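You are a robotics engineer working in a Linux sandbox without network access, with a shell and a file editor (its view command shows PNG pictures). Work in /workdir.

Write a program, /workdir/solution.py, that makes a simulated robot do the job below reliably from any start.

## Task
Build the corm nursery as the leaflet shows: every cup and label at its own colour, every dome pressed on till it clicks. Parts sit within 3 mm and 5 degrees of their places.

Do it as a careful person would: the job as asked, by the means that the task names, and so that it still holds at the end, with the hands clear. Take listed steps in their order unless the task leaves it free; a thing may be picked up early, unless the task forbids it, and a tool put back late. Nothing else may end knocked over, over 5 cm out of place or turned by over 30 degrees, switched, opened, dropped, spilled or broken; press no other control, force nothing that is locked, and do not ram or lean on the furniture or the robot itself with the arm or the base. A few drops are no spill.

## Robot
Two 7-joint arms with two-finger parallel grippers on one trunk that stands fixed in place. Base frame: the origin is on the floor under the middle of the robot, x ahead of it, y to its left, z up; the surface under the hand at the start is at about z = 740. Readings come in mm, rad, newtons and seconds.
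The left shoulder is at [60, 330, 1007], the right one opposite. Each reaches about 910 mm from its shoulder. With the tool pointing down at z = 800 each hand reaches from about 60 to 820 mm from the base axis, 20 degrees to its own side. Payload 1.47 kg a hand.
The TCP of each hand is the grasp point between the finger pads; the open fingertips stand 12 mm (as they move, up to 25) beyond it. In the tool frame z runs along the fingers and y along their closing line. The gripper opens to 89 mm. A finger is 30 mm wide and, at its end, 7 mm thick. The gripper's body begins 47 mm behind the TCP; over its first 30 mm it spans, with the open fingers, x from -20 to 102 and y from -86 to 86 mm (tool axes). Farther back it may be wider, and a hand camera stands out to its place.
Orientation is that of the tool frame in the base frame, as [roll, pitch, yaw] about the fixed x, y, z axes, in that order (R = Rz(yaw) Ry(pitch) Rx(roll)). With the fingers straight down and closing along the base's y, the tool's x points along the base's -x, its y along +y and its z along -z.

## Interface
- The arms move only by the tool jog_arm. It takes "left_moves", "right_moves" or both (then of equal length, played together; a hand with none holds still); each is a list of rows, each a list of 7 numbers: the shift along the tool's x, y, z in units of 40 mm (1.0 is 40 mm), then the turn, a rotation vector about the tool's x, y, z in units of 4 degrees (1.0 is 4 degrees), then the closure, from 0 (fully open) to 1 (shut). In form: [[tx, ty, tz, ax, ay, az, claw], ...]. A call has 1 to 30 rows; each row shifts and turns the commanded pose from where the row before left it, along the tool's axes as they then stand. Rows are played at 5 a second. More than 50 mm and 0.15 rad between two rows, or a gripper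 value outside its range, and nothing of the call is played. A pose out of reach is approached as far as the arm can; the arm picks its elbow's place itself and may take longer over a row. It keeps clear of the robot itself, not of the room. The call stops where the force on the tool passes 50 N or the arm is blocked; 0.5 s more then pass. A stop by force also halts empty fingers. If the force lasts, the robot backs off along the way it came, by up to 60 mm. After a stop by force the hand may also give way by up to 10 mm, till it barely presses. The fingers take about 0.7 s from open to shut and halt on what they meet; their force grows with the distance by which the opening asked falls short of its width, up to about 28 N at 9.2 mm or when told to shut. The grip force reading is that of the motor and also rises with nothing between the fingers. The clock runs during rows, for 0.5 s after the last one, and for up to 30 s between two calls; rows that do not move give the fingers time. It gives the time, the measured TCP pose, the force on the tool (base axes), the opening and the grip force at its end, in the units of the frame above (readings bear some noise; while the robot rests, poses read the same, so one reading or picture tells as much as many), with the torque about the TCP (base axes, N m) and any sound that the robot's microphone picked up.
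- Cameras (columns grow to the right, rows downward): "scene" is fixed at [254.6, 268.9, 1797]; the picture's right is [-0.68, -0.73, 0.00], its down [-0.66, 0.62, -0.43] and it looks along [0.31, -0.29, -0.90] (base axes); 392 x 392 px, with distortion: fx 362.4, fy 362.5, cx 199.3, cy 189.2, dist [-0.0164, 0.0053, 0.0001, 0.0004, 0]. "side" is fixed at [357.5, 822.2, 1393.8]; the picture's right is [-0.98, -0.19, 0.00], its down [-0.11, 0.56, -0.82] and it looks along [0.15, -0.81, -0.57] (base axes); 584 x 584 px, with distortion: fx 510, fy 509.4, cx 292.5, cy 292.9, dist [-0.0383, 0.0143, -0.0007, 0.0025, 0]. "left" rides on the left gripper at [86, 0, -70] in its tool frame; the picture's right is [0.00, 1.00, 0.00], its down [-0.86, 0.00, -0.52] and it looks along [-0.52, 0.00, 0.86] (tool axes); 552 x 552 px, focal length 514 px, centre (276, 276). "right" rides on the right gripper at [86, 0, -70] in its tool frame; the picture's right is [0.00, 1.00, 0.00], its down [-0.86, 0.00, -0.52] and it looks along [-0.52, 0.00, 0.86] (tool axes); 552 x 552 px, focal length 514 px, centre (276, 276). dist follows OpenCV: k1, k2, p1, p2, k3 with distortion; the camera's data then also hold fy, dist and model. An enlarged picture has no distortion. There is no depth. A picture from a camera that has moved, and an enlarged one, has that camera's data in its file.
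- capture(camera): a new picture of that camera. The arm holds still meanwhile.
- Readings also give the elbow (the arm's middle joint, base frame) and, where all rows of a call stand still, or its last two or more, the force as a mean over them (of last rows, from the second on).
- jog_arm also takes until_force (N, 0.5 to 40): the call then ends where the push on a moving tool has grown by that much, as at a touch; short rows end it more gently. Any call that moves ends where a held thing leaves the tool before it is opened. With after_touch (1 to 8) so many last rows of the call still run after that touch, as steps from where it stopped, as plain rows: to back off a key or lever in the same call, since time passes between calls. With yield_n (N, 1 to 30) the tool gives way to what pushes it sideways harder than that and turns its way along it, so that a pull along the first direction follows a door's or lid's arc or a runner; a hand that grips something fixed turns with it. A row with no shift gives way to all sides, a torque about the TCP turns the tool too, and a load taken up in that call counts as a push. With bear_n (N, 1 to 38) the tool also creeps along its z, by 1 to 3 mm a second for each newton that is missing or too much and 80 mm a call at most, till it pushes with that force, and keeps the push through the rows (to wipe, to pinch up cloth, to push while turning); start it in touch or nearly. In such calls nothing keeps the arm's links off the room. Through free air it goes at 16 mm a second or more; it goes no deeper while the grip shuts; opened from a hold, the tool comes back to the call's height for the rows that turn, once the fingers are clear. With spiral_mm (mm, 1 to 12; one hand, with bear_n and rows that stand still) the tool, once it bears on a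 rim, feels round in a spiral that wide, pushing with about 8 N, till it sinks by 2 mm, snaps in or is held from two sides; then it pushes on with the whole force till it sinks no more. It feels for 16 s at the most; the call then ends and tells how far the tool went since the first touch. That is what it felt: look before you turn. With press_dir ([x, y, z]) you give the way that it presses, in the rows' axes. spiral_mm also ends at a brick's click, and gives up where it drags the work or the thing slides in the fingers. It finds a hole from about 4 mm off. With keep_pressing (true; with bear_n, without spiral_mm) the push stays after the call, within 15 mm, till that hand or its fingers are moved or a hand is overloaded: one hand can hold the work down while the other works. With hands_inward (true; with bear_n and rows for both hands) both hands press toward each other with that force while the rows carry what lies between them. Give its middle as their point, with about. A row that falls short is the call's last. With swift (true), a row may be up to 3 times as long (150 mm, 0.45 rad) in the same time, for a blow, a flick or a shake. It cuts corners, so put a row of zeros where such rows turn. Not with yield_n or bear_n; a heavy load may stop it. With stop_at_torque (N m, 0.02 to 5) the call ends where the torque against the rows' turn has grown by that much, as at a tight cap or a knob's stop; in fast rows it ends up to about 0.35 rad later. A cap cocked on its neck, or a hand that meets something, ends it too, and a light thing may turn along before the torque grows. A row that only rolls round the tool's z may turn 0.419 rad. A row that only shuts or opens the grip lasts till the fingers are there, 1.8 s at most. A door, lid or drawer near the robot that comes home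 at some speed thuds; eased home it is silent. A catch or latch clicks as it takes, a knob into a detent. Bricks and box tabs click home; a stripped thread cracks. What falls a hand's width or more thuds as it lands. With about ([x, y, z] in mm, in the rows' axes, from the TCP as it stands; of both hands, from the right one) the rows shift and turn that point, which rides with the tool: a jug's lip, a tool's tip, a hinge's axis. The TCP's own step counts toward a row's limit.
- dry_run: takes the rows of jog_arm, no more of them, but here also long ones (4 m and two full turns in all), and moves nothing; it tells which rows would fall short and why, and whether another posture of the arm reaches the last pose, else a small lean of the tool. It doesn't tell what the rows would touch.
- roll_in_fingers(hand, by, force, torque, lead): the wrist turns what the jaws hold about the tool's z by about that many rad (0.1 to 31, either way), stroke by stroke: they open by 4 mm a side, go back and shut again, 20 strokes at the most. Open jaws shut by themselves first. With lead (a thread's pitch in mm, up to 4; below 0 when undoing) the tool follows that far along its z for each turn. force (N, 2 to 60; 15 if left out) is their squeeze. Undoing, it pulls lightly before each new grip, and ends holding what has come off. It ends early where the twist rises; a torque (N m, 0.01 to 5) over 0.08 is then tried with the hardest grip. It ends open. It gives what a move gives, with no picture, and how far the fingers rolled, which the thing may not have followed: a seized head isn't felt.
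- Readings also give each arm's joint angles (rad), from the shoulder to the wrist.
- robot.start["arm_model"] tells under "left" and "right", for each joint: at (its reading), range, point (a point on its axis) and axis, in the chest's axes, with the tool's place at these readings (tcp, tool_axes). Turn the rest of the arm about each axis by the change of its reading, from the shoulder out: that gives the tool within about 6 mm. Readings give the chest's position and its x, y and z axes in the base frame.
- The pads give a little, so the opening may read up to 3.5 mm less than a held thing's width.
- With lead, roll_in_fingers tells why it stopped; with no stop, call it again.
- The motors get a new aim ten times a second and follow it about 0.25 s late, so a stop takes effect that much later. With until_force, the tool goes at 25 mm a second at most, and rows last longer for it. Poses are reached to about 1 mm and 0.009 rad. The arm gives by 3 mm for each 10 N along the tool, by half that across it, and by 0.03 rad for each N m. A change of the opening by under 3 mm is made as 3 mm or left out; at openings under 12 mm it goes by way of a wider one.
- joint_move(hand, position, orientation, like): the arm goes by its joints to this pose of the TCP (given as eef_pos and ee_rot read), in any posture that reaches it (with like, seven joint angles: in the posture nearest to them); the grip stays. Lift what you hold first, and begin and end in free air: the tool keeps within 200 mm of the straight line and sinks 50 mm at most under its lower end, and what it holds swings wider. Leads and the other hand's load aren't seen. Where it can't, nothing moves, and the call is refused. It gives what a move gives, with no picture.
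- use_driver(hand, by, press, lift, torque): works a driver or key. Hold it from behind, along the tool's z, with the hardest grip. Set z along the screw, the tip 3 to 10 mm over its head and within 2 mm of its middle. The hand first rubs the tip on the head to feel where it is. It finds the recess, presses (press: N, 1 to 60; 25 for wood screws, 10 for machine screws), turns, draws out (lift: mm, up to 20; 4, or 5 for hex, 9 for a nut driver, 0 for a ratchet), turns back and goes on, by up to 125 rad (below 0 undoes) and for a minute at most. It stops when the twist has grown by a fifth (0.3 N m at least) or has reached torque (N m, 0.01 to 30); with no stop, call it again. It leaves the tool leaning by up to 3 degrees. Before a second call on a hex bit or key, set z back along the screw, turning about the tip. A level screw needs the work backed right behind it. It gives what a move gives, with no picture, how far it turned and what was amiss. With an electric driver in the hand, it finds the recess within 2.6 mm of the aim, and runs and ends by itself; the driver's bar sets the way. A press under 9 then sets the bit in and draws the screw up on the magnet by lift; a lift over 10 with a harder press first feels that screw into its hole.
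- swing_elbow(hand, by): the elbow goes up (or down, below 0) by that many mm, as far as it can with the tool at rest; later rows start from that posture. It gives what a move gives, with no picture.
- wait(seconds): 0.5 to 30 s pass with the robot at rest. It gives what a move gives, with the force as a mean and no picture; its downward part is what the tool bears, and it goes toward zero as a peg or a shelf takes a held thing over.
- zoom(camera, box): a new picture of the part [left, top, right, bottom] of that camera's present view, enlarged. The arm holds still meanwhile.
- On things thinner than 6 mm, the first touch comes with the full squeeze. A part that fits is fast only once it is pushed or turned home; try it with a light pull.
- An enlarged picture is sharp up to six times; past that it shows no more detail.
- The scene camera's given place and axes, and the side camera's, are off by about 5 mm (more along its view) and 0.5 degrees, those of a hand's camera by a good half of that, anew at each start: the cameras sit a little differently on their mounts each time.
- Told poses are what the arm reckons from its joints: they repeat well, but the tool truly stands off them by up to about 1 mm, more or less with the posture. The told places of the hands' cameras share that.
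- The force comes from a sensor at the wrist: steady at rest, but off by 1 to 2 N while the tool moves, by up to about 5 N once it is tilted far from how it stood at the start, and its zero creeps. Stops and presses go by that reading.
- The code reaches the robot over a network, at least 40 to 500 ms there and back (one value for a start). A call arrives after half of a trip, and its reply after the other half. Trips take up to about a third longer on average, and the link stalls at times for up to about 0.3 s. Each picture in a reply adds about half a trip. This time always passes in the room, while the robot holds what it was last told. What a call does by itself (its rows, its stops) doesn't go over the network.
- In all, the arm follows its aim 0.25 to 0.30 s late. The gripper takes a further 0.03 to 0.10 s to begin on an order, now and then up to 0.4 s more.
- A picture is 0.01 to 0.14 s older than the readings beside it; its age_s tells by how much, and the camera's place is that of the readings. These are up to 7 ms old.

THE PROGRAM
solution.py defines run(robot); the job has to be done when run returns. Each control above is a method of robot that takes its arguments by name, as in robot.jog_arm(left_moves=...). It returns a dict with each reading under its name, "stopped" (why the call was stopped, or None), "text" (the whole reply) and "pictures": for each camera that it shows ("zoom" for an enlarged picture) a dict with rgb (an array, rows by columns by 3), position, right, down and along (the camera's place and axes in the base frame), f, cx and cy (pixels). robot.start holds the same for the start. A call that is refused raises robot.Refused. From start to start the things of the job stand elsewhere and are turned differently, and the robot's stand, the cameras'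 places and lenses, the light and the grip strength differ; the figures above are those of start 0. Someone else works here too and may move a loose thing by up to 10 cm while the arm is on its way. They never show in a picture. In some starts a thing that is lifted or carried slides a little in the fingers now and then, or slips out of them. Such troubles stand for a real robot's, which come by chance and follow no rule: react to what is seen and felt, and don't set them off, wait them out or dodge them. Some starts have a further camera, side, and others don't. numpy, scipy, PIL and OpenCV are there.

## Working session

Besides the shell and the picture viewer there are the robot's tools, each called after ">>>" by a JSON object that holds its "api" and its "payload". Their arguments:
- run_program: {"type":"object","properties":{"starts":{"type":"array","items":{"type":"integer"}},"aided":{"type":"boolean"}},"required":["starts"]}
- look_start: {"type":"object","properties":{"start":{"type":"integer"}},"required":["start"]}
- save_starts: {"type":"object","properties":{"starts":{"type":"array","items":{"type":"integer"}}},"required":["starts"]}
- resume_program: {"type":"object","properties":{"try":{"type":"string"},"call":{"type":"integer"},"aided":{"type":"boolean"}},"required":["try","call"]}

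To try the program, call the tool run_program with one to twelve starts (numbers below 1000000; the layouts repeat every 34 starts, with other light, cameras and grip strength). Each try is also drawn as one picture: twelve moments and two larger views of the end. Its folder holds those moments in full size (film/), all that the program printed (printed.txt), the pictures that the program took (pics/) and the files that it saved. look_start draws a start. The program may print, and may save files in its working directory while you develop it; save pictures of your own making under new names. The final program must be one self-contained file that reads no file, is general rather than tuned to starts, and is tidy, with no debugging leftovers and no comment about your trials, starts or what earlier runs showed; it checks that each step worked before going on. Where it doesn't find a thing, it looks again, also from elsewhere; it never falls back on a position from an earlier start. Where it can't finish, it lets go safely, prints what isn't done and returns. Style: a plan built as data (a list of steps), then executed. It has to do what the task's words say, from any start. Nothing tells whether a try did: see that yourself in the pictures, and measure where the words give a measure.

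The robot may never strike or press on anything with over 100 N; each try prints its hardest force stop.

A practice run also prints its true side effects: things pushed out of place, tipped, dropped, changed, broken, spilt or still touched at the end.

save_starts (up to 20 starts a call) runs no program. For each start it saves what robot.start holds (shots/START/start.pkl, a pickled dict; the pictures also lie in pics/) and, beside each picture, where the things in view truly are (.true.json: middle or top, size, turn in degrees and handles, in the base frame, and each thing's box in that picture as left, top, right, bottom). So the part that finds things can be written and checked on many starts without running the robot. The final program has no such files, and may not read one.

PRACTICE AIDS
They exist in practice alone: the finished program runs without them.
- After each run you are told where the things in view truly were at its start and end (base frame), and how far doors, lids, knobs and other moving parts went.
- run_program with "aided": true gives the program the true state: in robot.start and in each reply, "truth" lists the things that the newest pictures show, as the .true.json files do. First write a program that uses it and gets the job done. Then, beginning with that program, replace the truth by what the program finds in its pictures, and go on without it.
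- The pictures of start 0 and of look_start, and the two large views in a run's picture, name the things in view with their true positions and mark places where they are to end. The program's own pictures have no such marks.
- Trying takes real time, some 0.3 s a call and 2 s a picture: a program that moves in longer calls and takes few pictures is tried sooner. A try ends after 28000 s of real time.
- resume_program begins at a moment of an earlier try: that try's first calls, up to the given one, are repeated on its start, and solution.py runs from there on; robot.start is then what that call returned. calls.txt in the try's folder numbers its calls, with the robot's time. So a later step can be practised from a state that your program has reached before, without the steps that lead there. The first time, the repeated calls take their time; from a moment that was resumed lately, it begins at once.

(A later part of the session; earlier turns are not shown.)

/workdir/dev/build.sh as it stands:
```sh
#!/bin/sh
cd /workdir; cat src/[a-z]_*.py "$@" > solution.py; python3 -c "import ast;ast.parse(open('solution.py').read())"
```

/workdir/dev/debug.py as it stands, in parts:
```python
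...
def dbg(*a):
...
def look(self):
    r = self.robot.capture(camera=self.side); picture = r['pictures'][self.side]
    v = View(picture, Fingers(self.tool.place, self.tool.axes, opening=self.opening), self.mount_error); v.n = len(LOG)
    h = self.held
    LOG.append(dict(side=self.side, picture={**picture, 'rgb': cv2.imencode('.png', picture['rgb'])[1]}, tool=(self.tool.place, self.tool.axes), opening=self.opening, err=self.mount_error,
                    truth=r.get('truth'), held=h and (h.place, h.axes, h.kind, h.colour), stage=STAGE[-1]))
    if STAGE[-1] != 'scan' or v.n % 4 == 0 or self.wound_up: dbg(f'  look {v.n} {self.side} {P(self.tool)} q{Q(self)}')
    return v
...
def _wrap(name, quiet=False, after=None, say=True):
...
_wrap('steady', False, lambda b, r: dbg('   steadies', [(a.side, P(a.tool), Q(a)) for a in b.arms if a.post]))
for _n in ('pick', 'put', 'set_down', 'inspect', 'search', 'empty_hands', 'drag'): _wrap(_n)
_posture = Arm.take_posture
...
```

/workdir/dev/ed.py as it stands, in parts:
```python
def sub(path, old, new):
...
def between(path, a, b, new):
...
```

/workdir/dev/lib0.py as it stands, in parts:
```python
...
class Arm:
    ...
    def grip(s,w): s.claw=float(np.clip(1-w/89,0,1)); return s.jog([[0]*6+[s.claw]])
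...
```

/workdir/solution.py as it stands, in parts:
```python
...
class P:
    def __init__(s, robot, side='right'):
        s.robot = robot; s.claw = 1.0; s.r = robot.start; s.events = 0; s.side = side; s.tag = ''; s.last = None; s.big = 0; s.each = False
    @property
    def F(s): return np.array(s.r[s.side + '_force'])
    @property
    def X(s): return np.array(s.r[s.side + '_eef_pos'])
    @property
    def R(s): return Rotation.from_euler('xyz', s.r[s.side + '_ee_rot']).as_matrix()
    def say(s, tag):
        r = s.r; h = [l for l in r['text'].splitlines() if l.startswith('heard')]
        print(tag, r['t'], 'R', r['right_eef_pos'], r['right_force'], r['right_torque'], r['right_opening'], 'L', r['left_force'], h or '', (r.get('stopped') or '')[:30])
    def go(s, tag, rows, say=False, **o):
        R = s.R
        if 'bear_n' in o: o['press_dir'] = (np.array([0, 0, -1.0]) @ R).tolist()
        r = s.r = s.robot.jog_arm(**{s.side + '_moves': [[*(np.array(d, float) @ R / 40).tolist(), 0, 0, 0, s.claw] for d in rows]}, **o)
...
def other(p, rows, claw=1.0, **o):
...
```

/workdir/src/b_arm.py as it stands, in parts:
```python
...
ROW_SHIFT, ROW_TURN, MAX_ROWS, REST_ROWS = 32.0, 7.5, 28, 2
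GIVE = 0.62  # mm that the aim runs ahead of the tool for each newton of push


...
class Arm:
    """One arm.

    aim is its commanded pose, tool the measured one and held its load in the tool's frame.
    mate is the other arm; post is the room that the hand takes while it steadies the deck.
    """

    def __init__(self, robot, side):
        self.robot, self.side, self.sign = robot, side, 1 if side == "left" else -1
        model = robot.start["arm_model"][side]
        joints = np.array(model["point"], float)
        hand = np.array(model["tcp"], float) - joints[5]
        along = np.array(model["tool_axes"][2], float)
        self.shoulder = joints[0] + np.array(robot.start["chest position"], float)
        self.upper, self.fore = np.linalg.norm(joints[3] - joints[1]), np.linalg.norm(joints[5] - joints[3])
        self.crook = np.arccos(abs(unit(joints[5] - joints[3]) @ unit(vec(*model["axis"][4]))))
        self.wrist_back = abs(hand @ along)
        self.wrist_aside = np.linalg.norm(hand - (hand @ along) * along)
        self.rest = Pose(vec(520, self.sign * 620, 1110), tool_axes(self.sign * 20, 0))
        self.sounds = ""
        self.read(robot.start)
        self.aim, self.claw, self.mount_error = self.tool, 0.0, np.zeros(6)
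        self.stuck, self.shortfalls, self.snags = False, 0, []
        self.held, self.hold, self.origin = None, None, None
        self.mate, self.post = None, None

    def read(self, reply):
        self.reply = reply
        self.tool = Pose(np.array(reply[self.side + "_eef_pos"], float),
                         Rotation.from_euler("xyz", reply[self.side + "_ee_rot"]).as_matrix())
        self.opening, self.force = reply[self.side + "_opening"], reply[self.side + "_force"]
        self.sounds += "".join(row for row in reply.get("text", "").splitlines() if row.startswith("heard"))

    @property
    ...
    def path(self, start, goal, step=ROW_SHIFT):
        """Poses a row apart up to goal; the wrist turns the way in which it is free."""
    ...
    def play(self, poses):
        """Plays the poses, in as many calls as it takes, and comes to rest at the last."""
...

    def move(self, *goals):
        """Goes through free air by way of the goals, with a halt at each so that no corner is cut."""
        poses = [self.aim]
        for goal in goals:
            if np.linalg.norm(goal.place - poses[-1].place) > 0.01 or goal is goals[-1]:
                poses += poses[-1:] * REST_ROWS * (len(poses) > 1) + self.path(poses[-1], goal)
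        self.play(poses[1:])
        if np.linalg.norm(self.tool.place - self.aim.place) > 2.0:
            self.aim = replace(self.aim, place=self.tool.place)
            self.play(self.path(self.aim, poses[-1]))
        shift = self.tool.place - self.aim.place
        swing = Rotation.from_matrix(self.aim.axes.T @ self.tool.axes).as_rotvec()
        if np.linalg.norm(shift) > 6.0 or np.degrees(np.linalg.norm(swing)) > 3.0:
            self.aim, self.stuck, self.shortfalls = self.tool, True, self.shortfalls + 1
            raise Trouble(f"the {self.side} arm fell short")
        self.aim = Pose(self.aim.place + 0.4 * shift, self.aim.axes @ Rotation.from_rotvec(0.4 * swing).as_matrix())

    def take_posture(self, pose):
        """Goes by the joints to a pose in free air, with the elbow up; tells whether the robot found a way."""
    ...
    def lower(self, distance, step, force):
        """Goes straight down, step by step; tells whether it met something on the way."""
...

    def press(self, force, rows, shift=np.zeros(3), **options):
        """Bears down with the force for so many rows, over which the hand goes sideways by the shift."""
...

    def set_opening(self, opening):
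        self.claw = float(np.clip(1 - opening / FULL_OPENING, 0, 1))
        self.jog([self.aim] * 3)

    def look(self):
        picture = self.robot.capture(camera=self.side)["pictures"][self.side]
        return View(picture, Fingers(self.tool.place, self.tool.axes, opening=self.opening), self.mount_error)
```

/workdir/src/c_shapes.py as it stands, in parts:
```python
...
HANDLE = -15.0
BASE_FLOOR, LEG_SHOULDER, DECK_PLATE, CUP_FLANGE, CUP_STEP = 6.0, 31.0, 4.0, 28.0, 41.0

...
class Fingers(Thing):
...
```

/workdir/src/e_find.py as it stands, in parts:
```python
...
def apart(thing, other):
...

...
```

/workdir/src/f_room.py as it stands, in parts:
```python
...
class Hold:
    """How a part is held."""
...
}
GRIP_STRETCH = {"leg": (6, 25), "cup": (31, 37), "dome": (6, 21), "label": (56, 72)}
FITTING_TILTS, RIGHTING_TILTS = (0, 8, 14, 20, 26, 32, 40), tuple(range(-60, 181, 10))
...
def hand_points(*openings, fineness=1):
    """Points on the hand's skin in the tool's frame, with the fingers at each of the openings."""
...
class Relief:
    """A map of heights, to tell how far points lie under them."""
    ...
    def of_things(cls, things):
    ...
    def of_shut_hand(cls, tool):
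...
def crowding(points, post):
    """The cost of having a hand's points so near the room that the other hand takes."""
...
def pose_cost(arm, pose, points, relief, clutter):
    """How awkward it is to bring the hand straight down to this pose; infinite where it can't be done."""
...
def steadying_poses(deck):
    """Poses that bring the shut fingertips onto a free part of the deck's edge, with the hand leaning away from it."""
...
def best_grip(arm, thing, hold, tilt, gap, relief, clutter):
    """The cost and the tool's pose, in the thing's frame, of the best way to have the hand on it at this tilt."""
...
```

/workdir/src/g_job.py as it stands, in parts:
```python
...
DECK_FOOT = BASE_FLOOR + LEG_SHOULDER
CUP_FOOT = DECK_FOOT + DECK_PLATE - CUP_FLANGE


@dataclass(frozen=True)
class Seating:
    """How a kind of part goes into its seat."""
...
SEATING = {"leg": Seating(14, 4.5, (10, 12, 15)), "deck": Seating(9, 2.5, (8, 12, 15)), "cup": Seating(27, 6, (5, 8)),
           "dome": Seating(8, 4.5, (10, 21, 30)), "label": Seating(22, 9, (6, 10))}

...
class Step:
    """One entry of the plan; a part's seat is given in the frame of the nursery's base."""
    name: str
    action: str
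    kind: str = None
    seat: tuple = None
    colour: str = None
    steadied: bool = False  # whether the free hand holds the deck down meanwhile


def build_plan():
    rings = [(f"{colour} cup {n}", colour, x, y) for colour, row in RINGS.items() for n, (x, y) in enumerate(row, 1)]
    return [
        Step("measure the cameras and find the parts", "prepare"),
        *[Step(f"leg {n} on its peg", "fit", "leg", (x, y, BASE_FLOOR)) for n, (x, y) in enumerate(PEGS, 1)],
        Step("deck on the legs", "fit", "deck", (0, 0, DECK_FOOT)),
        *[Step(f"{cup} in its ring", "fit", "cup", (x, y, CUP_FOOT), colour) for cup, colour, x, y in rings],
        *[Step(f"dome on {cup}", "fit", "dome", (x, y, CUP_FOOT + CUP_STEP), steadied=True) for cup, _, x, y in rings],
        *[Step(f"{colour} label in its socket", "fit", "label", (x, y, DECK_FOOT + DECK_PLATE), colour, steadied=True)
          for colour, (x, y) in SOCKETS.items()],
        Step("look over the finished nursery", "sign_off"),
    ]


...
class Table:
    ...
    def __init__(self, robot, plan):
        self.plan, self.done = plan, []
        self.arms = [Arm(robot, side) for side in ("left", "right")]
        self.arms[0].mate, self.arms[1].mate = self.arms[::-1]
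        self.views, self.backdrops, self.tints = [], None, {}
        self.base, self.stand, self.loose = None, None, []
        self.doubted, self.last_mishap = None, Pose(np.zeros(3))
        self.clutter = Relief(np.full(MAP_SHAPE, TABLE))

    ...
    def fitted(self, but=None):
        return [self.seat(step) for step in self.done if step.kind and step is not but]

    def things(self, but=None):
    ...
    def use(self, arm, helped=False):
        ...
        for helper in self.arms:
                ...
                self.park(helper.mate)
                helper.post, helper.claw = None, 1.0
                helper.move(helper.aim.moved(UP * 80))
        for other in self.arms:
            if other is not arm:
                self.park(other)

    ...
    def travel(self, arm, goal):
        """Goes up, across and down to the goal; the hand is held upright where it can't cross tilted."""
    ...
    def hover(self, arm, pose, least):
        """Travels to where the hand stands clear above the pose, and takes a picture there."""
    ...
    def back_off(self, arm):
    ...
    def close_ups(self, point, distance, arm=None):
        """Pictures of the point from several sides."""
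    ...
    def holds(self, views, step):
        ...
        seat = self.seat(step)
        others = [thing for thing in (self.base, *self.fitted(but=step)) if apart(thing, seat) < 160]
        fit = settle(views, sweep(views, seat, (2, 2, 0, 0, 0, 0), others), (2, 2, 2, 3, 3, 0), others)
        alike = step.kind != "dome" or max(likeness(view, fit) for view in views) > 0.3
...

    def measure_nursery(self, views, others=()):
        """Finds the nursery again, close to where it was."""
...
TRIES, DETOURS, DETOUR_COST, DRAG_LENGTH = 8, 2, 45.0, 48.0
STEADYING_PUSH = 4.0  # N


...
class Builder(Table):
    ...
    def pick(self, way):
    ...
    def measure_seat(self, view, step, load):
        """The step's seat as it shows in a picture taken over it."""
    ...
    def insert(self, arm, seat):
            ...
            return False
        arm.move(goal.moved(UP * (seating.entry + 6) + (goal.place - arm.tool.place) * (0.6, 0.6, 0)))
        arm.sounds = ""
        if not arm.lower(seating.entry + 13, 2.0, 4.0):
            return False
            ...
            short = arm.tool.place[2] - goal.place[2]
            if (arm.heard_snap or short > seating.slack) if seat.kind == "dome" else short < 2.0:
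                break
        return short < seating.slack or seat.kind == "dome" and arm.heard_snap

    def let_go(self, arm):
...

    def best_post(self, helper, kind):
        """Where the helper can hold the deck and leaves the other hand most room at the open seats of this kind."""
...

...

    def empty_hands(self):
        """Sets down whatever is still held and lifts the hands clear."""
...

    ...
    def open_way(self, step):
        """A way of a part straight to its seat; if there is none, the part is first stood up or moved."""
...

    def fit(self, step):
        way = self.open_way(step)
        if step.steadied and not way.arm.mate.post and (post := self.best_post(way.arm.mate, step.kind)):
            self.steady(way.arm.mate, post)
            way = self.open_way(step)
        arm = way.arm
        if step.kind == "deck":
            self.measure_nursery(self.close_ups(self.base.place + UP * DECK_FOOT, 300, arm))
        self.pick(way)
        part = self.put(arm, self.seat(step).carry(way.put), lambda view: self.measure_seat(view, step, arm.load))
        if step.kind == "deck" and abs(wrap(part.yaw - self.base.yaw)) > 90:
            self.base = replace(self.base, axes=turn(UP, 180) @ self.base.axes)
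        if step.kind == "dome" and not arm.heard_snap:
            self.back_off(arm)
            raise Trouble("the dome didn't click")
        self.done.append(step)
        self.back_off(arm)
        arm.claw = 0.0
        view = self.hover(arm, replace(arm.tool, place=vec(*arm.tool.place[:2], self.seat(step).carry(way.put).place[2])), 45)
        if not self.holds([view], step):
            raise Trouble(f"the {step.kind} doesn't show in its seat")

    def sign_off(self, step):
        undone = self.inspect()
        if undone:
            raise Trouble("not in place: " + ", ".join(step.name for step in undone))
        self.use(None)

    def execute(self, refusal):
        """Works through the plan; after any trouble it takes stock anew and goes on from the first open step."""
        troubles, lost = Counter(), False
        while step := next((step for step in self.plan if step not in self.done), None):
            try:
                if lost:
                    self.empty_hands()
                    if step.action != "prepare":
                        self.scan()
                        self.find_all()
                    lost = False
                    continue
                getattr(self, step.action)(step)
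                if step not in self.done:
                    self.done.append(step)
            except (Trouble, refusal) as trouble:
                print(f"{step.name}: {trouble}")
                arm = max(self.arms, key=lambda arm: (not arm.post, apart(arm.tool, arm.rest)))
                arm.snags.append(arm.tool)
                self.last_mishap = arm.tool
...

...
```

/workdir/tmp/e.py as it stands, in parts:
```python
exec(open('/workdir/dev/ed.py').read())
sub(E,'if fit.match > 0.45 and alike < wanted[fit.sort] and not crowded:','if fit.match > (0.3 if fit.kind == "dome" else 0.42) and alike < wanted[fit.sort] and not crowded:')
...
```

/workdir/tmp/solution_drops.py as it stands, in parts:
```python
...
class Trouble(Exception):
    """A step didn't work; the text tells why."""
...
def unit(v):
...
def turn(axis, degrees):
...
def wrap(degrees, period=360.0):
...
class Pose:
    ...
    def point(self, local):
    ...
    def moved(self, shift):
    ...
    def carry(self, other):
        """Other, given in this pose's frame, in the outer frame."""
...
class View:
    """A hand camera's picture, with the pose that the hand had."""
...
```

```bash
cd /workdir && cat dev/ed.py; cp -r src src_before_twophase; cat src/d_vision.py | sed -n 1,181p
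```

```text
def sub(path, old, new):
    s=open(path).read(); assert s.count(old)==1, (path, s.count(old), old[:60]); open(path,'w').write(s.replace(old,new))
def between(path, a, b, new):
    s=open(path).read(); i=s.index(a); j=s.index(b,i) if b else len(s); open(path,'w').write(s[:i]+new+s[j:])
A,B,C,D,E,F,G=[f'/workdir/src/{n}.py' for n in 'a_head b_arm c_shapes d_vision e_find f_room g_job'.split()]

# ---------------------------------------------------------------- pictures and model fitting

FEWEST_POINTS = 14


def sample(image, pixels, border=cv2.BORDER_REPLICATE):
    """Reads an image at a table of (column, row) places."""
    grid = (pixels - 0.5).astype(np.float32)
    return cv2.remap(image, grid[..., 0], grid[..., 1], cv2.INTER_LINEAR, borderMode=border)


def mount_pose(error):
    """The camera in the tool's frame, given its mount's three shifts and three turns."""
    return CAMERA.carry(Pose(error[:3], Rotation.from_rotvec(np.radians(error[3:])).as_matrix()))


class View:
    """A hand camera's picture, with the pose that the hand had."""

    def __init__(self, picture, hand, mount_error):
        self.hand, self.f, self.centre = hand, picture["f"], vec(picture["cx"], picture["cy"])
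        self.size = vec(*picture["rgb"].shape[1::-1])
        self.light = np.log(picture["rgb"].astype(np.float32) + 16.0)
        self.grey = self.light.mean(2)
        self.slopes, self.shades, self.greenness, self.bright = {}, None, None, None
        self.set_mount(mount_error)
        self.free = 1 - self.cover(hand.point(finger.skin()) for finger in hand.shape)

    def set_mount(self, error):
        camera = self.hand.carry(mount_pose(error))
        self.eye, self.axes = camera.place, camera.axes

    def project(self, points):
        seen = (points - self.eye) @ self.axes
        return self.centre + self.f * seen[..., :2] / np.maximum(seen[..., 2:], 1.0)

    def cover(self, clouds):
        """A mask of the pixels within the hull of any of the clouds of points."""
        mask = np.zeros(self.grey.shape, np.float32)
        for points in clouds:
            pixels = np.clip(self.project(points), -3000, 3000).astype(np.int32)
            cv2.fillConvexPoly(mask, cv2.convexHull(pixels), 1.0)
        return mask

    def pixels_per_mm(self, point):
        return self.f / max((point - self.eye) @ self.axes[:, 2], 30.0)

    def shows(self, points, others=(), border=3.0):
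        """Which of the points are in the picture and hidden by neither the fingers nor the others."""
        pixels = self.project(points)
        seen = ((pixels > border) & (pixels < self.size - border)).all(1)
        for thing in (self.hand, *others):
            local, eye = thing.local(points), thing.local(self.eye)
            for solid in thing.shape:
                seen[seen] = ~solid.hides(local[seen], eye)
        return seen

    def mean_at(self, image, points, others=()):
        """The image's mean over those of the points that are in view."""
        seen = self.shows(points, others)
        return sample(image, self.project(points[seen])[None])[0].mean(0) if seen.any() else 0 * image[0, 0]

    def edge_strength(self, pixels, normals, blur):
        """How strong an edge runs across the normals, in units of the picture's usual slope."""
        if blur not in self.slopes:
            soft = cv2.GaussianBlur(self.light, (0, 0), blur)
            du, dv = cv2.Scharr(soft, cv2.CV_32F, 1, 0) / 32, cv2.Scharr(soft, cv2.CV_32F, 0, 1) / 32
            tensor = np.dstack([(du * du).sum(2), (du * dv).sum(2), (dv * dv).sum(2)])
            self.slopes[blur] = tensor / max(np.median(tensor[..., 0] + tensor[..., 2]), 2e-5 / blur ** 2)
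        uu, uv, vv = np.moveaxis(sample(self.slopes[blur], pixels, cv2.BORDER_CONSTANT), -1, 0)
        u, v = normals[..., 0], normals[..., 1]
        across = u * u * uu + 2 * u * v * uv + v * v * vv
        return np.sqrt(np.maximum(across - 3 * (uu + vv - across), 0))

    def nearest_edges(self, points, normals, reach):
        """For each point, the place and the strength of the best edge within reach along its normal."""
        offsets = np.arange(-reach - 0.25, reach + 0.3, 0.25)
        pixels = self.project(points)
        strength = self.edge_strength(pixels[:, None] + offsets[:, None] * normals[:, None], normals[:, None], 1.2)
        peaks = strength[:, 1:-1] * (strength[:, 1:-1] >= strength[:, :-2]) * (strength[:, 1:-1] > strength[:, 2:])
        best = np.argmax(peaks / (peaks + 4.0) * np.exp(-(offsets[1:-1] / reach) ** 2), 1)
        return pixels + offsets[1 + best, None] * normals, peaks[np.arange(len(best)), best]

    def outline(self, thing, others=(), gap=4.0, most=2000):
        """Points on the thing's visible edges, in its own frame, and the edges' normals in the picture."""
        eye = thing.local(self.eye)
        edges = [e for solid in thing.shape for e in solid.edges(eye, gap / self.pixels_per_mm(thing.place))]
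        local, tangents = (np.vstack(part) for part in zip(*edges))
        seen = np.flatnonzero(self.shows(thing.point(local), (thing, *others)))
        seen = seen[np.linspace(0, len(seen) - 1, min(len(seen), most)).astype(int)]
        local, tangents = local[seen], tangents[seen]
        along = self.project(thing.point(local + 0.1 * tangents)) - self.project(thing.point(local))
        return local, unit(along + 1e-9)[:, ::-1] * (1, -1)


def shifted(thing, change, frame, pivot):
    """The thing moved by three shifts and three turns (about pivot), given in frame."""
    swing = Rotation.from_rotvec(frame @ np.radians(change[3:])).as_matrix()
    return replace(thing, place=pivot + swing @ (thing.place - pivot) + frame @ change[:3], axes=swing @ thing.axes)


def sweep(views, thing, spans, others=(), frame=np.eye(3), pivot=None, step=1.5):
    """Tries the thing on a grid of poses, as wide as the six spans, and gives the best of them."""
    pivot = thing.place if pivot is None else pivot
    outlines = [(view, *view.outline(thing, others, gap=max(6.0, 1.5 * step), most=260 // len(views))) for view in views]
    count = sum(len(local) for _, local, _ in outlines)
    if count < FEWEST_POINTS:
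        return replace(thing, match=0.0)
    lever = np.mean(np.linalg.norm(thing.point(np.vstack([local for _, local, _ in outlines])) - pivot, axis=1))
    travel = np.array(spans, float) * views[0].pixels_per_mm(pivot) * np.repeat([1.0, np.radians(lever)], 3)
    while np.prod(2 * np.ceil(travel / step) + 1) > 9000:
        step *= 1.15
    axes = [np.linspace(-span, span, int(2 * np.ceil(t / step) + 1)) for span, t in zip(spans, travel)]
    changes = np.stack(np.meshgrid(*axes, indexing="ij"), -1).reshape(-1, 6)
    swings = Rotation.from_rotvec(np.radians(changes[:, 3:]) @ frame.T).as_matrix().transpose(0, 2, 1)
    score = np.zeros(len(changes))
    for view, local, normals in (outline for outline in outlines if len(outline[1])):
        points = pivot + (thing.point(local) - pivot) @ swings + (changes[:, :3] @ frame.T)[:, None]
        strength = view.edge_strength(view.project(points), normals, max(1.0, round(step * 1.2) / 2))
        score += (strength / (strength + 4.0)).sum(1) / count
    return replace(shifted(thing, changes[np.argmax(score)], frame, pivot), match=float(score.max()))


def settle(views, thing, play, others=(), frame=np.eye(3), pivot=None):
    """Draws the thing's edges onto those in the pictures, within the play of its six freedoms.

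    The result's match is the share of its visible edges that the pictures bear out.
    """
    pivot = thing.place if pivot is None else pivot
    stiffness = 4.0 / np.maximum(np.array(play, float), 1e-4) ** 2
    change, now = np.zeros(6), thing
    for reach in (6.0, 4.0, 3.0, 2.0, 2.0):
        outlines = [(view, *view.outline(now, others)) for view in views]
        if sum(len(local) for _, local, _ in outlines) < FEWEST_POINTS:
            return replace(thing, match=0.0)
        edges = [(view, local, normals, *view.nearest_edges(now.point(local), normals, reach))
                 for view, local, normals in outlines if len(local)]
        for _ in range(4):
            normal, pull, borne = np.diag(stiffness), -stiffness * change, []
            for view, local, normals, aims, found in edges:
                points = now.point(local)
                pixels = view.project(points)
                miss = ((aims - pixels) * normals).sum(1)
                slope = np.stack([((view.project(points + 0.01 * a) - pixels) * normals).sum(1) / 0.01 for a in frame.T], 1)
                jacobian = np.c_[slope, np.radians(np.cross((points - pivot) @ frame - change[:3], slope))]
                weight = found ** 2 / (found ** 2 + 9.0) / (1 + (3 * miss / reach) ** 2) ** 2
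                normal, pull = normal + jacobian.T @ (jacobian * weight[:, None]), pull + jacobian.T @ (weight * miss)
                borne.extend((found > 2.0) & (np.abs(miss) < 1.5))
            change = change + np.linalg.solve(normal, pull)
            now = shifted(thing, change, frame, pivot)
    return replace(now, match=float(np.mean(borne)))


def locate(views, thing, reach, swing=0.0, others=()):
    """Finds a thing that has at most been pushed by reach and turned by swing from where it is thought to be."""
    rough = sweep(views, thing, (reach, reach, 0, 0, 0, swing), others)
    return settle(views, rough, (3, 3, 0, 0, 0, min(swing, 3)), others)


def measure_mount(views, deck):
    """The error of a camera's mount, from the deck as it shows in pictures from several sides."""
    seen = []
    for view in views:
        fit = sweep([view], deck, (9, 9, 0, 0, 0, 3))
        for _ in range(2):
            fit = settle([view], fit, (8, 8, 8, 1.5, 1.5, 2))
        if fit.match > 0.5:
            seen.append((view.hand, Pose(view.eye, view.axes).relate(fit)))
    if len(seen) < 3:
        raise Trouble("the deck doesn't show well enough to measure the camera's mount")

    def misses(values):
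        truly = Pose(vec(*values[6:8], deck.place[2]), turn(UP, values[8]))
        terms = [values[:3] / (2, 2, 4), values[3:6] / 0.4]
        for hand, fit in seen:
            miss = truly.relate(hand.carry(mount_pose(values[:6])).carry(fit))
            terms += [miss.place / 0.5, np.degrees(Rotation.from_matrix(miss.axes).as_rotvec()) / (0.15, 0.1, 0.08)]
        return np.concatenate(terms)

    return least_squares(misses, np.r_[np.zeros(6), deck.place[:2], deck.yaw], loss="soft_l1", f_scale=2.0).x[:6]
```

```bash
cd /workdir && cat > /tmp/e1.py <<'EOF'
exec(open('/workdir/dev/ed.py').read())
# ---- arm
sub(B, '''GIVE = 0.62  # mm that the aim runs ahead of the tool for each newton of push
''', '''GIVE, SIDE_GIVE = 0.62, 0.5  # mm that the aim runs ahead of the tool for each newton of push, down and sideways
SPRAWL = 0.23  # mm that the tool creeps away from the shoulder for each newton of downward push
''')
sub(B, '''    mate is the other arm; post is the room that the hand takes while it steadies the deck.
    """

    def __init__(self, robot, side):
        self.robot, self.side, self.sign = robot, side, 1 if side == "left" else -1
''', '''    mate is the other arm; post is the room that the hand takes while it steadies the deck.
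    heard counts the sounds that the robot has picked up.
    """

    def __init__(self, robot, side, heard):
        self.robot, self.side, self.sign, self.heard = robot, side, 1 if side == "left" else -1, heard
''')
sub(B, '''        self.sounds = ""
        self.read(robot.start)
        self.aim, self.claw, self.mount_error = self.tool, 0.0, np.zeros(6)
''', '''        self.read(robot.start)
        self.aim, self.claw, self.mount_error, self.idle_force = self.tool, 0.0, np.zeros(6), self.force
''')
sub(B, '''        self.opening, self.force = reply[self.side + "_opening"], reply[self.side + "_force"]
        self.sounds += "".join(row for row in reply.get("text", "").splitlines() if row.startswith("heard"))
''', '''        self.opening, self.force = reply[self.side + "_opening"], vec(*reply[self.side + "_force"])
        self.listen(reply)

    def listen(self, reply):
        for row in reply.get("text", "").splitlines():
            if row.startswith("heard"):
                self.heard.update(row.replace(",", " ").split()[1:])
''')
sub(B, '''    @property
    def heard_snap(self):
        return "snap" in self.sounds or "click" in self.sounds
''', '''    @property
    def push(self):
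        """The force on the tool, beyond what it read in free air."""
        return self.force - self.idle_force
''')
sub(B, '''        self.aim = Pose(self.aim.place + 0.4 * shift, self.aim.axes @ Rotation.from_rotvec(0.4 * swing).as_matrix())
''', '''        self.aim = Pose(self.aim.place + 0.4 * shift, self.aim.axes @ Rotation.from_rotvec(0.4 * swing).as_matrix())
        self.idle_force = self.force
''')
sub(B, '''    def set_opening(self, opening):''', '''    def lean(self, push):
        """Slowly brings the downward push near this one, and lets no sideways push build up."""
        outward = unit((self.tool.place - self.shoulder) * (1, 1, 0))
        shift = (self.push[2] - push) * (GIVE * UP + SPRAWL * outward) + SIDE_GIVE * self.push * (1, 1, 0)
        self.play(self.path(self.aim, self.aim.moved(shift), 1.0))

    def ease_off(self):
        """Takes the push off the fingertips and lifts them away, without a jolt."""
        for push in (7.0, 3.0, 1.0):
            if self.push[2] > push + 1.5:
                self.lean(push)
        self.play(self.path(self.aim, self.aim.moved(UP * (5 + GIVE * self.push[2])), 0.8))

    def set_opening(self, opening):''')
sub(B, '''        picture = self.robot.capture(camera=self.side)["pictures"][self.side]
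        return View(picture, Fingers(self.tool.place, self.tool.axes, opening=self.opening), self.mount_error)''',
'''        reply = self.robot.capture(camera=self.side)
        self.listen(reply)
        hand = Fingers(self.tool.place, self.tool.axes, opening=self.opening)
        return View(reply["pictures"][self.side], hand, self.mount_error)''')
sub(C, '''BASE_FLOOR, LEG_SHOULDER, DECK_PLATE, CUP_FLANGE, CUP_STEP = 6.0, 31.0, 4.0, 28.0, 41.0''',
 '''BASE_FLOOR, LEG_SHOULDER, DECK_PLATE, CUP_FLANGE, CUP_STEP, KNOB_TOP = 6.0, 31.0, 4.0, 28.0, 41.0, 55.0''')
sub(F, '''GRIP_STRETCH = {''', '''PRESSING_GAP = 4.0  # between the fingertips and a dome's knob before they press
PRESSING_HOLDS = {tilt: Hold(0, KNOB_TOP + PRESSING_GAP, ALL_ROUND, 0, aside=11.0 * bool(tilt)) for tilt in (0, 8, 14, 20, 26)}
GRIP_STRETCH = {''')
# ---- job
sub(G, '''"dome": Seating(8, 4.5, (10, 21, 30))''', '''"dome": Seating(8, 4.5, (5, 8))''')
sub(G, '''    colour: str = None
    steadied: bool = False  # whether the free hand holds the deck down meanwhile
''', '''    colour: str = None
''')
sub(G, '''        *[Step(f"dome on {cup}", "fit", "dome", (x, y, CUP_FOOT + CUP_STEP), steadied=True) for cup, _, x, y in rings],
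        *[Step(f"{colour} label in its socket", "fit", "label", (x, y, DECK_FOOT + DECK_PLATE), colour, steadied=True)
''', '''        *[Step(f"dome on {cup}", "fit", "dome", (x, y, DOME_FOOT)) for cup, _, x, y in rings],
        *[Step(f"dome on {cup} pressed till it clicks", "press_home", None, (x, y, DOME_FOOT)) for cup, _, x, y in rings],
        *[Step(f"{colour} label in its socket", "fit", "label", (x, y, DECK_FOOT + DECK_PLATE), colour)
''')
sub(G, '''CUP_FOOT = DECK_FOOT + DECK_PLATE - CUP_FLANGE
''', '''CUP_FOOT = DECK_FOOT + DECK_PLATE - CUP_FLANGE
DOME_FOOT = CUP_FOOT + CUP_STEP
''')
sub(G, '''        self.plan, self.done = plan, []
        self.arms = [Arm(robot, side) for side in ("left", "right")]
''', '''        self.plan, self.done, self.heard, self.clicked = plan, [], Counter(), set()
        self.arms = [Arm(robot, side, self.heard) for side in ("left", "right")]
''')
sub(G, '''                helper.post, helper.claw = None, 1.0
                helper.move(helper.aim.moved(UP * 80))
''', '''                helper.post, helper.claw = None, 1.0
                helper.ease_off()
                helper.move(helper.aim.moved(UP * 70))
''')
sub(G, '''STEADYING_PUSH = 4.0  # N
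''', '''STEADYING_PUSH, CLICKING_PUSHES = 4.0, (8, 14, 18, 22, 27, 32)  # N
''')
sub(G, '''        arm.sounds = ""
        if not arm.lower(seating.entry + 13, 2.0, 4.0):''', '''        if not arm.lower(seating.entry + 13, 2.0, 4.0):''')
sub(G, '''            if (arm.heard_snap or short > seating.slack) if seat.kind == "dome" else short < 2.0:
                break
        return short < seating.slack or seat.kind == "dome" and arm.heard_snap
''', '''            if short < 2.0:
                break
        if self.clicked:
            arm.lean(1.5)
        return short < seating.slack
''')
between(G, '''    def best_post(self, helper, kind):''', '''    def empty_hands(self):''', '''    def steps_like(self, step):
        """The step, and those still open that do the same at other seats."""
        return [step] + [other for other in self.plan if (other.action, other.kind) == (step.action, step.kind)
                         and other is not step and other not in self.done]

    def best_post(self, helper, step):
        """Where the helper can hold the deck and leaves the other hand most room for this step and its like."""
        deck = next(part for part in self.fitted() if part.kind == "deck")
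        relief, seats, options = Relief.of_things(self.things()), [], []
        holds = {tilt: FITTING_HOLDS[step.kind] if step.kind else PRESSING_HOLDS[tilt] for tilt in (0, 14, 26)}
        fingers, fist = hand_points(holds[0].width, holds[0].width + holds[0].release), hand_points(0)
        for seat in map(self.seat, self.steps_like(step)):
            poses = [seat.carry(hold.pose(side, tilt)) for tilt, hold in holds.items() for side in hold.sides]
            grips = [(pose_cost(helper.mate, pose, fingers, relief, self.clutter) + (180 - pose.lean) / 12,
                      pose.point(fingers)) for pose in poses]
            seats.append(sorted(grips, key=lambda grip: grip[0])[:60:1 + len(grips) // 50])
        for pose in steadying_poses(deck):
            own_side = -helper.sign * pose.axes[1, 2]
            cost = pose_cost(helper, pose.moved(UP * 3), fist, relief, self.clutter) - 2 * own_side
            if own_side > 0.15 and cost < 12:
                post = Relief.of_shut_hand(pose)
                costs = [min(own + crowding(points, post) for own, points in grips) for grips in seats]
                options.append((cost + costs[0] / 4 + min(max(costs), 30), pose))
        cost, pose = min(options, key=lambda option: option[0], default=(np.inf, None))
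        return pose if cost < np.inf else None

    def steady(self, helper, step):
        """Holds the deck down with the helper's fingertips, if there is room; a hand that held it so far stays till then."""
        pose = self.best_post(helper, step)
        if pose is None:
            return
        self.use(helper, helped=True)
        helper.claw = 1.0
        self.travel(helper, pose.moved(UP * 30))
        if helper.lower(25, 2.5, 3.0):
            raise Trouble("the hand met something on its way to the deck")
        helper.press(STEADYING_PUSH, 10, keep_pressing=True)
        if abs(helper.tool.place[2] - pose.place[2]) > 4.0:
            raise Trouble("the hand didn't come to rest on the deck")
        helper.post = Relief.of_shut_hand(helper.tool)

    def pressing_pose(self, arm, step):
        """The cost and the tool's pose, in the seat's frame, of the best way to have the fingertips over a dome's knob."""
        relief, seat, options = Relief.of_things(self.things()), self.seat(step), []
        for tilt, hold in PRESSING_HOLDS.items():
            cost, pose = best_grip(arm, seat, hold, tilt, 0, relief, self.clutter)
            options.append((cost + tilt / 3, pose))
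        return min(options, key=lambda option: option[0])

    def choose_presser(self, step):
        """The arm that presses a dome, and its pose; the other one is brought to steady the deck."""
        def effort(arm):
            return not arm.mate.post, sum(min(self.pressing_pose(arm, other)[0], 50) for other in self.steps_like(step))

        for arm in sorted(self.arms, key=effort):
            if not arm.mate.post:
                self.steady(arm.mate, step)
            if pose := self.pressing_pose(arm, step)[1]:
                return arm, pose
        raise Trouble("no hand gets to the dome's knob")

    def take_clicks(self):
        """Whether a click was heard since the last time of asking."""
        return self.heard.pop("snap", 0) + self.heard.pop("click", 0) > 0

    def reopen(self, action, seat=None):
        """Takes the steps with this action, at one seat or at all, off the list of those done."""
        self.done = [step for step in self.done if step.action != action or seat not in (None, step.seat)]

''')
between(G, '''    def fit(self, step):''', '''    def sign_off(self, step):''', '''    def fit(self, step):
        way = self.open_way(step)
        if self.clicked and not way.arm.mate.post:
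            self.steady(way.arm.mate, step)
            way = self.open_way(step)
        arm = way.arm
        if step.kind == "deck":
            self.measure_nursery(self.close_ups(self.base.place + UP * DECK_FOOT, 300, arm))
        self.pick(way)
        self.take_clicks()
        part = self.put(arm, self.seat(step).carry(way.put), lambda view: self.measure_seat(view, step, arm.load))
        if step.kind == "deck" and abs(wrap(part.yaw - self.base.yaw)) > 90:
            self.base = replace(self.base, axes=turn(UP, 180) @ self.base.axes)
        if step.kind == "dome":
            self.reopen("press_home", step.seat)
            (self.clicked.add if self.take_clicks() else self.clicked.discard)(step.seat)
        self.done.append(step)
        self.back_off(arm)
        arm.claw = 0.0
        view = self.hover(arm, replace(arm.tool, place=vec(*arm.tool.place[:2], self.seat(step).carry(way.put).place[2])), 45)
        if not self.holds([view], step):
            raise Trouble(f"the {step.kind} doesn't show in its seat")

    def press_home(self, step):
        """Presses a dome's knob with the shut fingertips, harder and harder till it clicks."""
        arm, pose = self.choose_presser(step)
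        self.use(arm, helped=True)
        arm.claw = 1.0
        view = self.hover(arm, self.seat(step).carry(pose), 40)
        self.measure_nursery([view])
        if not self.holds([view], replace(step, kind="dome")):
            raise Trouble("the dome doesn't show on its cup")
        pose = self.seat(step).carry(pose)
        arm.move(pose.moved(UP * 4))
        self.take_clicks()
        touched = arm.lower(PRESSING_GAP + 10, 1.0, 2.0) and arm.tool.place[2] < pose.place[2] + 1.0
        for push in CLICKING_PUSHES if touched else ():
            arm.lean(push)
            if self.take_clicks():
                self.clicked.add(step.seat)
                break
        arm.ease_off()
        self.back_off(arm)
        if not touched or step.seat not in self.clicked:
            self.reopen("fit", step.seat)
            raise Trouble("the dome didn't click")

''')
sub(G, '''        others = [thing for thing in (self.base, *self.fitted(but=step)) if apart(thing, seat) < 160]
''', '''        others = [thing for thing in (self.base, *self.fitted(but=step.seat)) if apart(thing, seat) < 160]
''')
sub(G, '''for step in self.done if step.kind and step is not but]''', '''for step in self.done if step.kind and step.seat != but]''')
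sub(G, '''                if step not in self.done:
                    self.done.append(step)
''', '''                if step not in self.done:
                    self.done.append(step)
                if self.heard.pop("pop", 0):
                    self.reopen("press_home")
                    raise Trouble("a dome was heard to come loose")
''')
EOF
python3 /tmp/e1.py && python3 - <<'EOF'
exec(open('/workdir/dev/ed.py').read())
P='/workdir/dev/debug.py'
sub(P,"r = self.robot.capture(camera=self.side); picture = r['pictures'][self.side]\n","r = self.robot.capture(camera=self.side); picture = r['pictures'][self.side]; self.listen(r)\n    if 'heard' in r['text']: dbg('   capture', [l for l in r['text'].splitlines() if l.startswith('heard')])\n")
sub(P,"for _n in ('pick',","""def watch(b, r):
    r = b.arms[0].robot.capture(camera='scene') if 'truth' in b.arms[0].robot.start and b.clicked else {}
    c = sorted([t for t in r.get('truth', []) if 'corm' in t['name']], key=lambda t: (t['name'], round(t['centre'][1] / 35)))
    if c: dbg('   CUPS', ' | '.join(f"{t['centre'][2]-789:.0f} {t['tilt']:.0f} {t['yaw']:.0f}" for t in c))
_wrap('press_home', False, watch)
_wrap('fit', False, watch, False)
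_wrap('sign_off', False, watch)
_lean = Arm.lean
def lean(self, push):
    _lean(self, push); dbg(f"    t{self.reply['t']:.0f} lean {push} {P(self.tool)} push {self.push.round(1)}")
Arm.lean = lean
for _n in ('pick',""")
EOF
dev/build.sh dev/debug.py; grep -n "sounds\|heard_snap\|steadied\|fitted(but" solution.py; ls dev
```

```text
112:    heard counts the sounds that the robot has picked up.
1415:        others = [thing for thing in (self.base, *self.fitted(but=step.seat)) if apart(thing, seat) < 160]
after.sh
build.sh
debug.py
drops.py
ed.py
edge0.py
grid.py
lib0.py
m1.py
m2.py
offline.py
post.py
probe2.py
probe3.py
probe_head.py
reach.py
replay.py
sheet.py
show.py
stats.py
t1.py
t10.py
t11.py
t12.py
t13.py
t14.py
t15.py
t16.py
t17.py
t18.py
t19.py
t2.py
t20.py
t21.py
t22.py
t23.py
t24.py
t25.py
t26.py
t27.py
t28.py
t29.py
t3.py
t30.py
t31.py
t4.py
t5.py
t6.py
t7.py
t8.py
t9.py
t_survey.py
```

```bash
cd /workdir && sed -i 's/arm.lower(PRESSING_GAP + 10, 1.0, 2.0)/arm.lower(PRESSING_GAP + 12, 1.0, 3.0)/' src/g_job.py && dev/build.sh dev/debug.py
```

```text
(no output)
```

>>> {"api": "run_program", "payload": {"starts": [75,76,81,82], "aided": true}}

```text
start 75: the program ran to its end; ended at 1133 s after 594 calls; force stops 0; side effects: none; picture: runs/042_start75/film.png
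truly, at the start (base frame, mm): nursery base middle [602.0, 3.0, 750.0], turned -89.0 degrees; deck leg middle [813.0, -294.0, 760.0], turned 173.0 degrees; deck leg middle [601.0, -308.0, 760.0], turned -33.0 degrees; deck leg middle [344.0, -168.0, 760.0], turned 158.0 degrees; deck leg middle [745.0, -214.0, 760.0], turned 98.0 degrees; cup deck middle [772.0, 0.0, 754.0], turned -90.0 degrees; white corm cup middle [456.0, 108.0, 776.0], turned 78.0 degrees; white corm cup middle [501.0, 198.0, 776.0], turned 65.0 degrees; white corm cup middle [756.0, 204.0, 776.0], turned -29.0 degrees; white name label middle [596.0, 417.0, 787.0], turned -83.0 degrees; purple corm cup middle [529.0, 338.0, 776.0], turned -59.0 degrees; purple corm cup middle [667.0, 199.0, 776.0], turned -127.0 degrees; purple corm cup middle [704.0, 324.0, 776.0], turned -84.0 degrees; purple name label middle [656.0, 424.0, 787.0], turned -83.0 degrees; clear dome middle [445.0, -157.0, 767.0], turned -19.0 degrees; clear dome middle [578.0, -218.0, 767.0], turned -54.0 degrees
truly, at the end (base frame, mm): nursery base middle [602.0, 3.0, 750.0], turned -89.0 degrees; deck leg middle [659.0, -117.0, 766.0], turned 164.0 degrees; deck leg middle [655.0, 125.0, 766.0], turned 17.0 degrees; deck leg middle [547.0, 123.0, 766.0], turned -160.0 degrees; deck leg middle [551.0, -119.0, 766.0], turned 79.0 degrees; cup deck middle [603.0, 2.0, 791.0], turned -89.0 degrees; white corm cup middle [568.0, -18.0, 789.0], turned 119.0 degrees; white corm cup middle [569.0, -89.0, 789.0], turned 116.0 degrees; white corm cup middle [567.0, 51.0, 789.0], turned -88.0 degrees; white name label middle [574.0, 105.0, 820.0], turned -89.0 degrees; purple corm cup middle [641.0, -87.0, 789.0], turned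 -69.0 degrees; purple corm cup middle [640.0, -18.0, 789.0], turned -166.0 degrees; purple corm cup middle [639.0, 52.0, 789.0], turned -33.0 degrees; purple name label middle [630.0, 105.0, 820.0], turned -89.0 degrees; clear dome middle [639.0, 52.0, 822.0], turned -9.0 degrees; clear dome middle [569.0, -89.0, 822.0], turned -53.0 degrees
dome on purple cup 1: the dome isn't where it was
The nursery is built.

start 76: the program ran to its end; ended at 1054 s after 533 calls; force stops 0; side effects: none; picture: runs/042_start76/film.png
truly, at the start (base frame, mm): nursery base middle [550.0, 0.0, 750.0], turned -90.0 degrees; deck leg middle [781.0, -272.0, 760.0], turned -143.0 degrees; deck leg middle [502.0, -379.0, 760.0], turned -155.0 degrees; deck leg middle [645.0, -291.0, 760.0], turned -162.0 degrees; deck leg middle [752.0, -370.0, 760.0], turned -45.0 degrees; cup deck middle [722.0, 0.0, 754.0], turned -90.0 degrees; white corm cup middle [351.0, 107.0, 776.0], turned -98.0 degrees; white corm cup middle [528.0, 312.0, 776.0], turned 146.0 degrees; white corm cup middle [692.0, 184.0, 776.0], turned 174.0 degrees; white name label middle [427.0, 394.0, 787.0], turned -53.0 degrees; purple corm cup middle [395.0, 230.0, 776.0], turned -104.0 degrees; purple corm cup middle [593.0, 215.0, 776.0], turned 142.0 degrees; purple corm cup middle [703.0, 321.0, 776.0], turned -86.0 degrees; purple name label middle [475.0, 430.0, 787.0], turned -53.0 degrees; clear dome middle [356.0, -111.0, 767.0], turned -178.0 degrees; clear dome middle [646.0, -209.0, 767.0], turned 106.0 degrees
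truly, at the end (base frame, mm): nursery base middle [550.0, 1.0, 750.0], turned -90.0 degrees; deck leg middle [496.0, -120.0, 766.0], turned -153.0 degrees; deck leg middle [496.0, 122.0, 766.0], turned 155.0 degrees; deck leg middle [604.0, 122.0, 766.0], turned -142.0 degrees; deck leg middle [605.0, -120.0, 766.0], turned -105.0 degrees; cup deck middle [551.0, 1.0, 791.0], turned -90.0 degrees; white corm cup middle [515.0, -19.0, 789.0], turned -48.0 degrees; white corm cup middle [515.0, -88.0, 789.0], turned -153.0 degrees; white corm cup middle [515.0, 51.0, 789.0], turned 113.0 degrees; white name label middle [523.0, 105.0, 820.0], turned -90.0 degrees; purple corm cup middle [588.0, -88.0, 789.0], turned -147.0 degrees; purple corm cup middle [587.0, -19.0, 789.0], turned 101.0 degrees; purple corm cup middle [587.0, 52.0, 789.0], turned -35.0 degrees; purple name label middle [579.0, 104.0, 820.0], turned -89.0 degrees; clear dome middle [588.0, -88.0, 822.0], turned -178.0 degrees; clear dome middle [515.0, -88.0, 822.0], turned 106.0 degrees
The nursery is built.

start 81: the program ran to its end; ended at 1036 s after 526 calls; force stops 0; side effects: none; picture: runs/042_start81/film.png
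truly, at the start (base frame, mm): nursery base middle [537.0, -111.0, 750.0], turned -92.0 degrees; deck leg middle [741.0, -493.0, 760.0], turned -121.0 degrees; deck leg middle [359.0, -392.0, 760.0], turned 143.0 degrees; deck leg middle [674.0, -503.0, 760.0], turned -163.0 degrees; deck leg middle [739.0, -266.0, 760.0], turned -112.0 degrees; cup deck middle [722.0, -100.0, 754.0], turned -90.0 degrees; white corm cup middle [361.0, 69.0, 776.0], turned 164.0 degrees; white corm cup middle [549.0, 155.0, 776.0], turned 2.0 degrees; white corm cup middle [638.0, 82.0, 776.0], turned 170.0 degrees; white name label middle [551.0, 293.0, 787.0], turned -82.0 degrees; purple corm cup middle [457.0, 238.0, 776.0], turned -58.0 degrees; purple corm cup middle [489.0, 82.0, 776.0], turned 75.0 degrees; purple corm cup middle [709.0, 213.0, 776.0], turned -166.0 degrees; purple name label middle [610.0, 302.0, 787.0], turned -82.0 degrees; clear dome middle [528.0, -298.0, 767.0], turned 88.0 degrees; clear dome middle [613.0, -315.0, 767.0], turned 81.0 degrees
truly, at the end (base frame, mm): nursery base middle [538.0, -113.0, 750.0], turned -93.0 degrees; deck leg middle [478.0, -231.0, 766.0], turned -124.0 degrees; deck leg middle [586.0, -236.0, 766.0], turned -179.0 degrees; deck leg middle [598.0, 5.0, 766.0], turned 155.0 degrees; deck leg middle [490.0, 11.0, 766.0], turned -84.0 degrees; cup deck middle [538.0, -114.0, 791.0], turned -93.0 degrees; white corm cup middle [498.0, -202.0, 789.0], turned -159.0 degrees; white corm cup middle [502.0, -132.0, 789.0], turned 49.0 degrees; white corm cup middle [505.0, -62.0, 789.0], turned 106.0 degrees; white name label middle [516.0, -9.0, 820.0], turned -92.0 degrees; purple corm cup middle [574.0, -135.0, 789.0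], turned -100.0 degrees; purple corm cup middle [570.0, -205.0, 789.0], turned 13.0 degrees; purple corm cup middle [577.0, -65.0, 789.0], turned -125.0 degrees; purple name label middle [572.0, -12.0, 820.0], turned -93.0 degrees; clear dome middle [577.0, -65.0, 822.0], turned 93.0 degrees; clear dome middle [498.0, -202.0, 822.0], turned 78.0 degrees
The nursery is built.

start 82: the program ran to its end; ended at 1345 s after 673 calls; force stops 0; side effects: none; picture: runs/042_start82/film.png
truly, at the start (base frame, mm): nursery base middle [469.0, 44.0, 750.0], turned -152.0 degrees; deck leg middle [777.0, -216.0, 760.0], turned 17.0 degrees; deck leg middle [516.0, -215.0, 760.0], turned 67.0 degrees; deck leg middle [425.0, -344.0, 760.0], turned 20.0 degrees; deck leg middle [790.0, -152.0, 760.0], turned -134.0 degrees; cup deck middle [721.0, 62.0, 754.0], turned -87.0 degrees; white corm cup middle [489.0, 226.0, 776.0], turned 17.0 degrees; white corm cup middle [607.0, 340.0, 776.0], turned 108.0 degrees; white corm cup middle [685.0, 263.0, 776.0], turned 169.0 degrees; white name label middle [491.0, 462.0, 787.0], turned -96.0 degrees; purple corm cup middle [392.0, 328.0, 776.0], turned 170.0 degrees; purple corm cup middle [581.0, 238.0, 776.0], turned -156.0 degrees; purple corm cup middle [727.0, 371.0, 776.0], turned 83.0 degrees; purple name label middle [551.0, 456.0, 787.0], turned -96.0 degrees; clear dome middle [499.0, -153.0, 767.0], turned 76.0 degrees; clear dome middle [600.0, -145.0, 767.0], turned -59.0 degrees
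truly, at the end (base frame, mm): nursery base middle [470.0, 44.0, 750.0], turned -152.0 degrees; deck leg middle [338.0, 35.0, 766.0], turned 32.0 degrees; deck leg middle [552.0, 149.0, 766.0], turned 130.0 degrees; deck leg middle [603.0, 53.0, 766.0], turned 57.0 degrees; deck leg middle [389.0, -60.0, 766.0], turned -155.0 degrees; cup deck middle [472.0, 44.0, 791.0], turned -152.0 degrees; white corm cup middle [376.0, 34.0, 789.0], turned 15.0 degrees; white corm cup middle [499.0, 100.0, 789.0], turned 43.0 degrees; white corm cup middle [438.0, 66.0, 789.0], turned 167.0 degrees; white name label middle [550.0, 117.0, 820.0], turned -152.0 degrees; purple corm cup middle [409.0, -30.0, 789.0], turned 68.0 degrees; purple corm cup middle [471.0, 2.0, 789.0], turned 132.0 degrees; purple corm cup middle [533.0, 35.0, 789.0], turned 18.0 degrees; purple name label middle [576.0, 68.0, 820.0], turned -152.0 degrees; clear dome middle [533.0, 35.0, 822.0], turned 83.0 degrees; clear dome middle [376.0, 34.0, 822.0], turned -49.0 degrees
white cup 1 in its ring: the left arm was stopped: stopped in row 9 (left hand): the held thing left the tool; the commanded pose is now the measured one
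purple cup 1 in its ring: the left arm was stopped: stopped in row 5 (left hand): the held thing left the tool; the commanded pose is now the measured one
The nursery is built.
```

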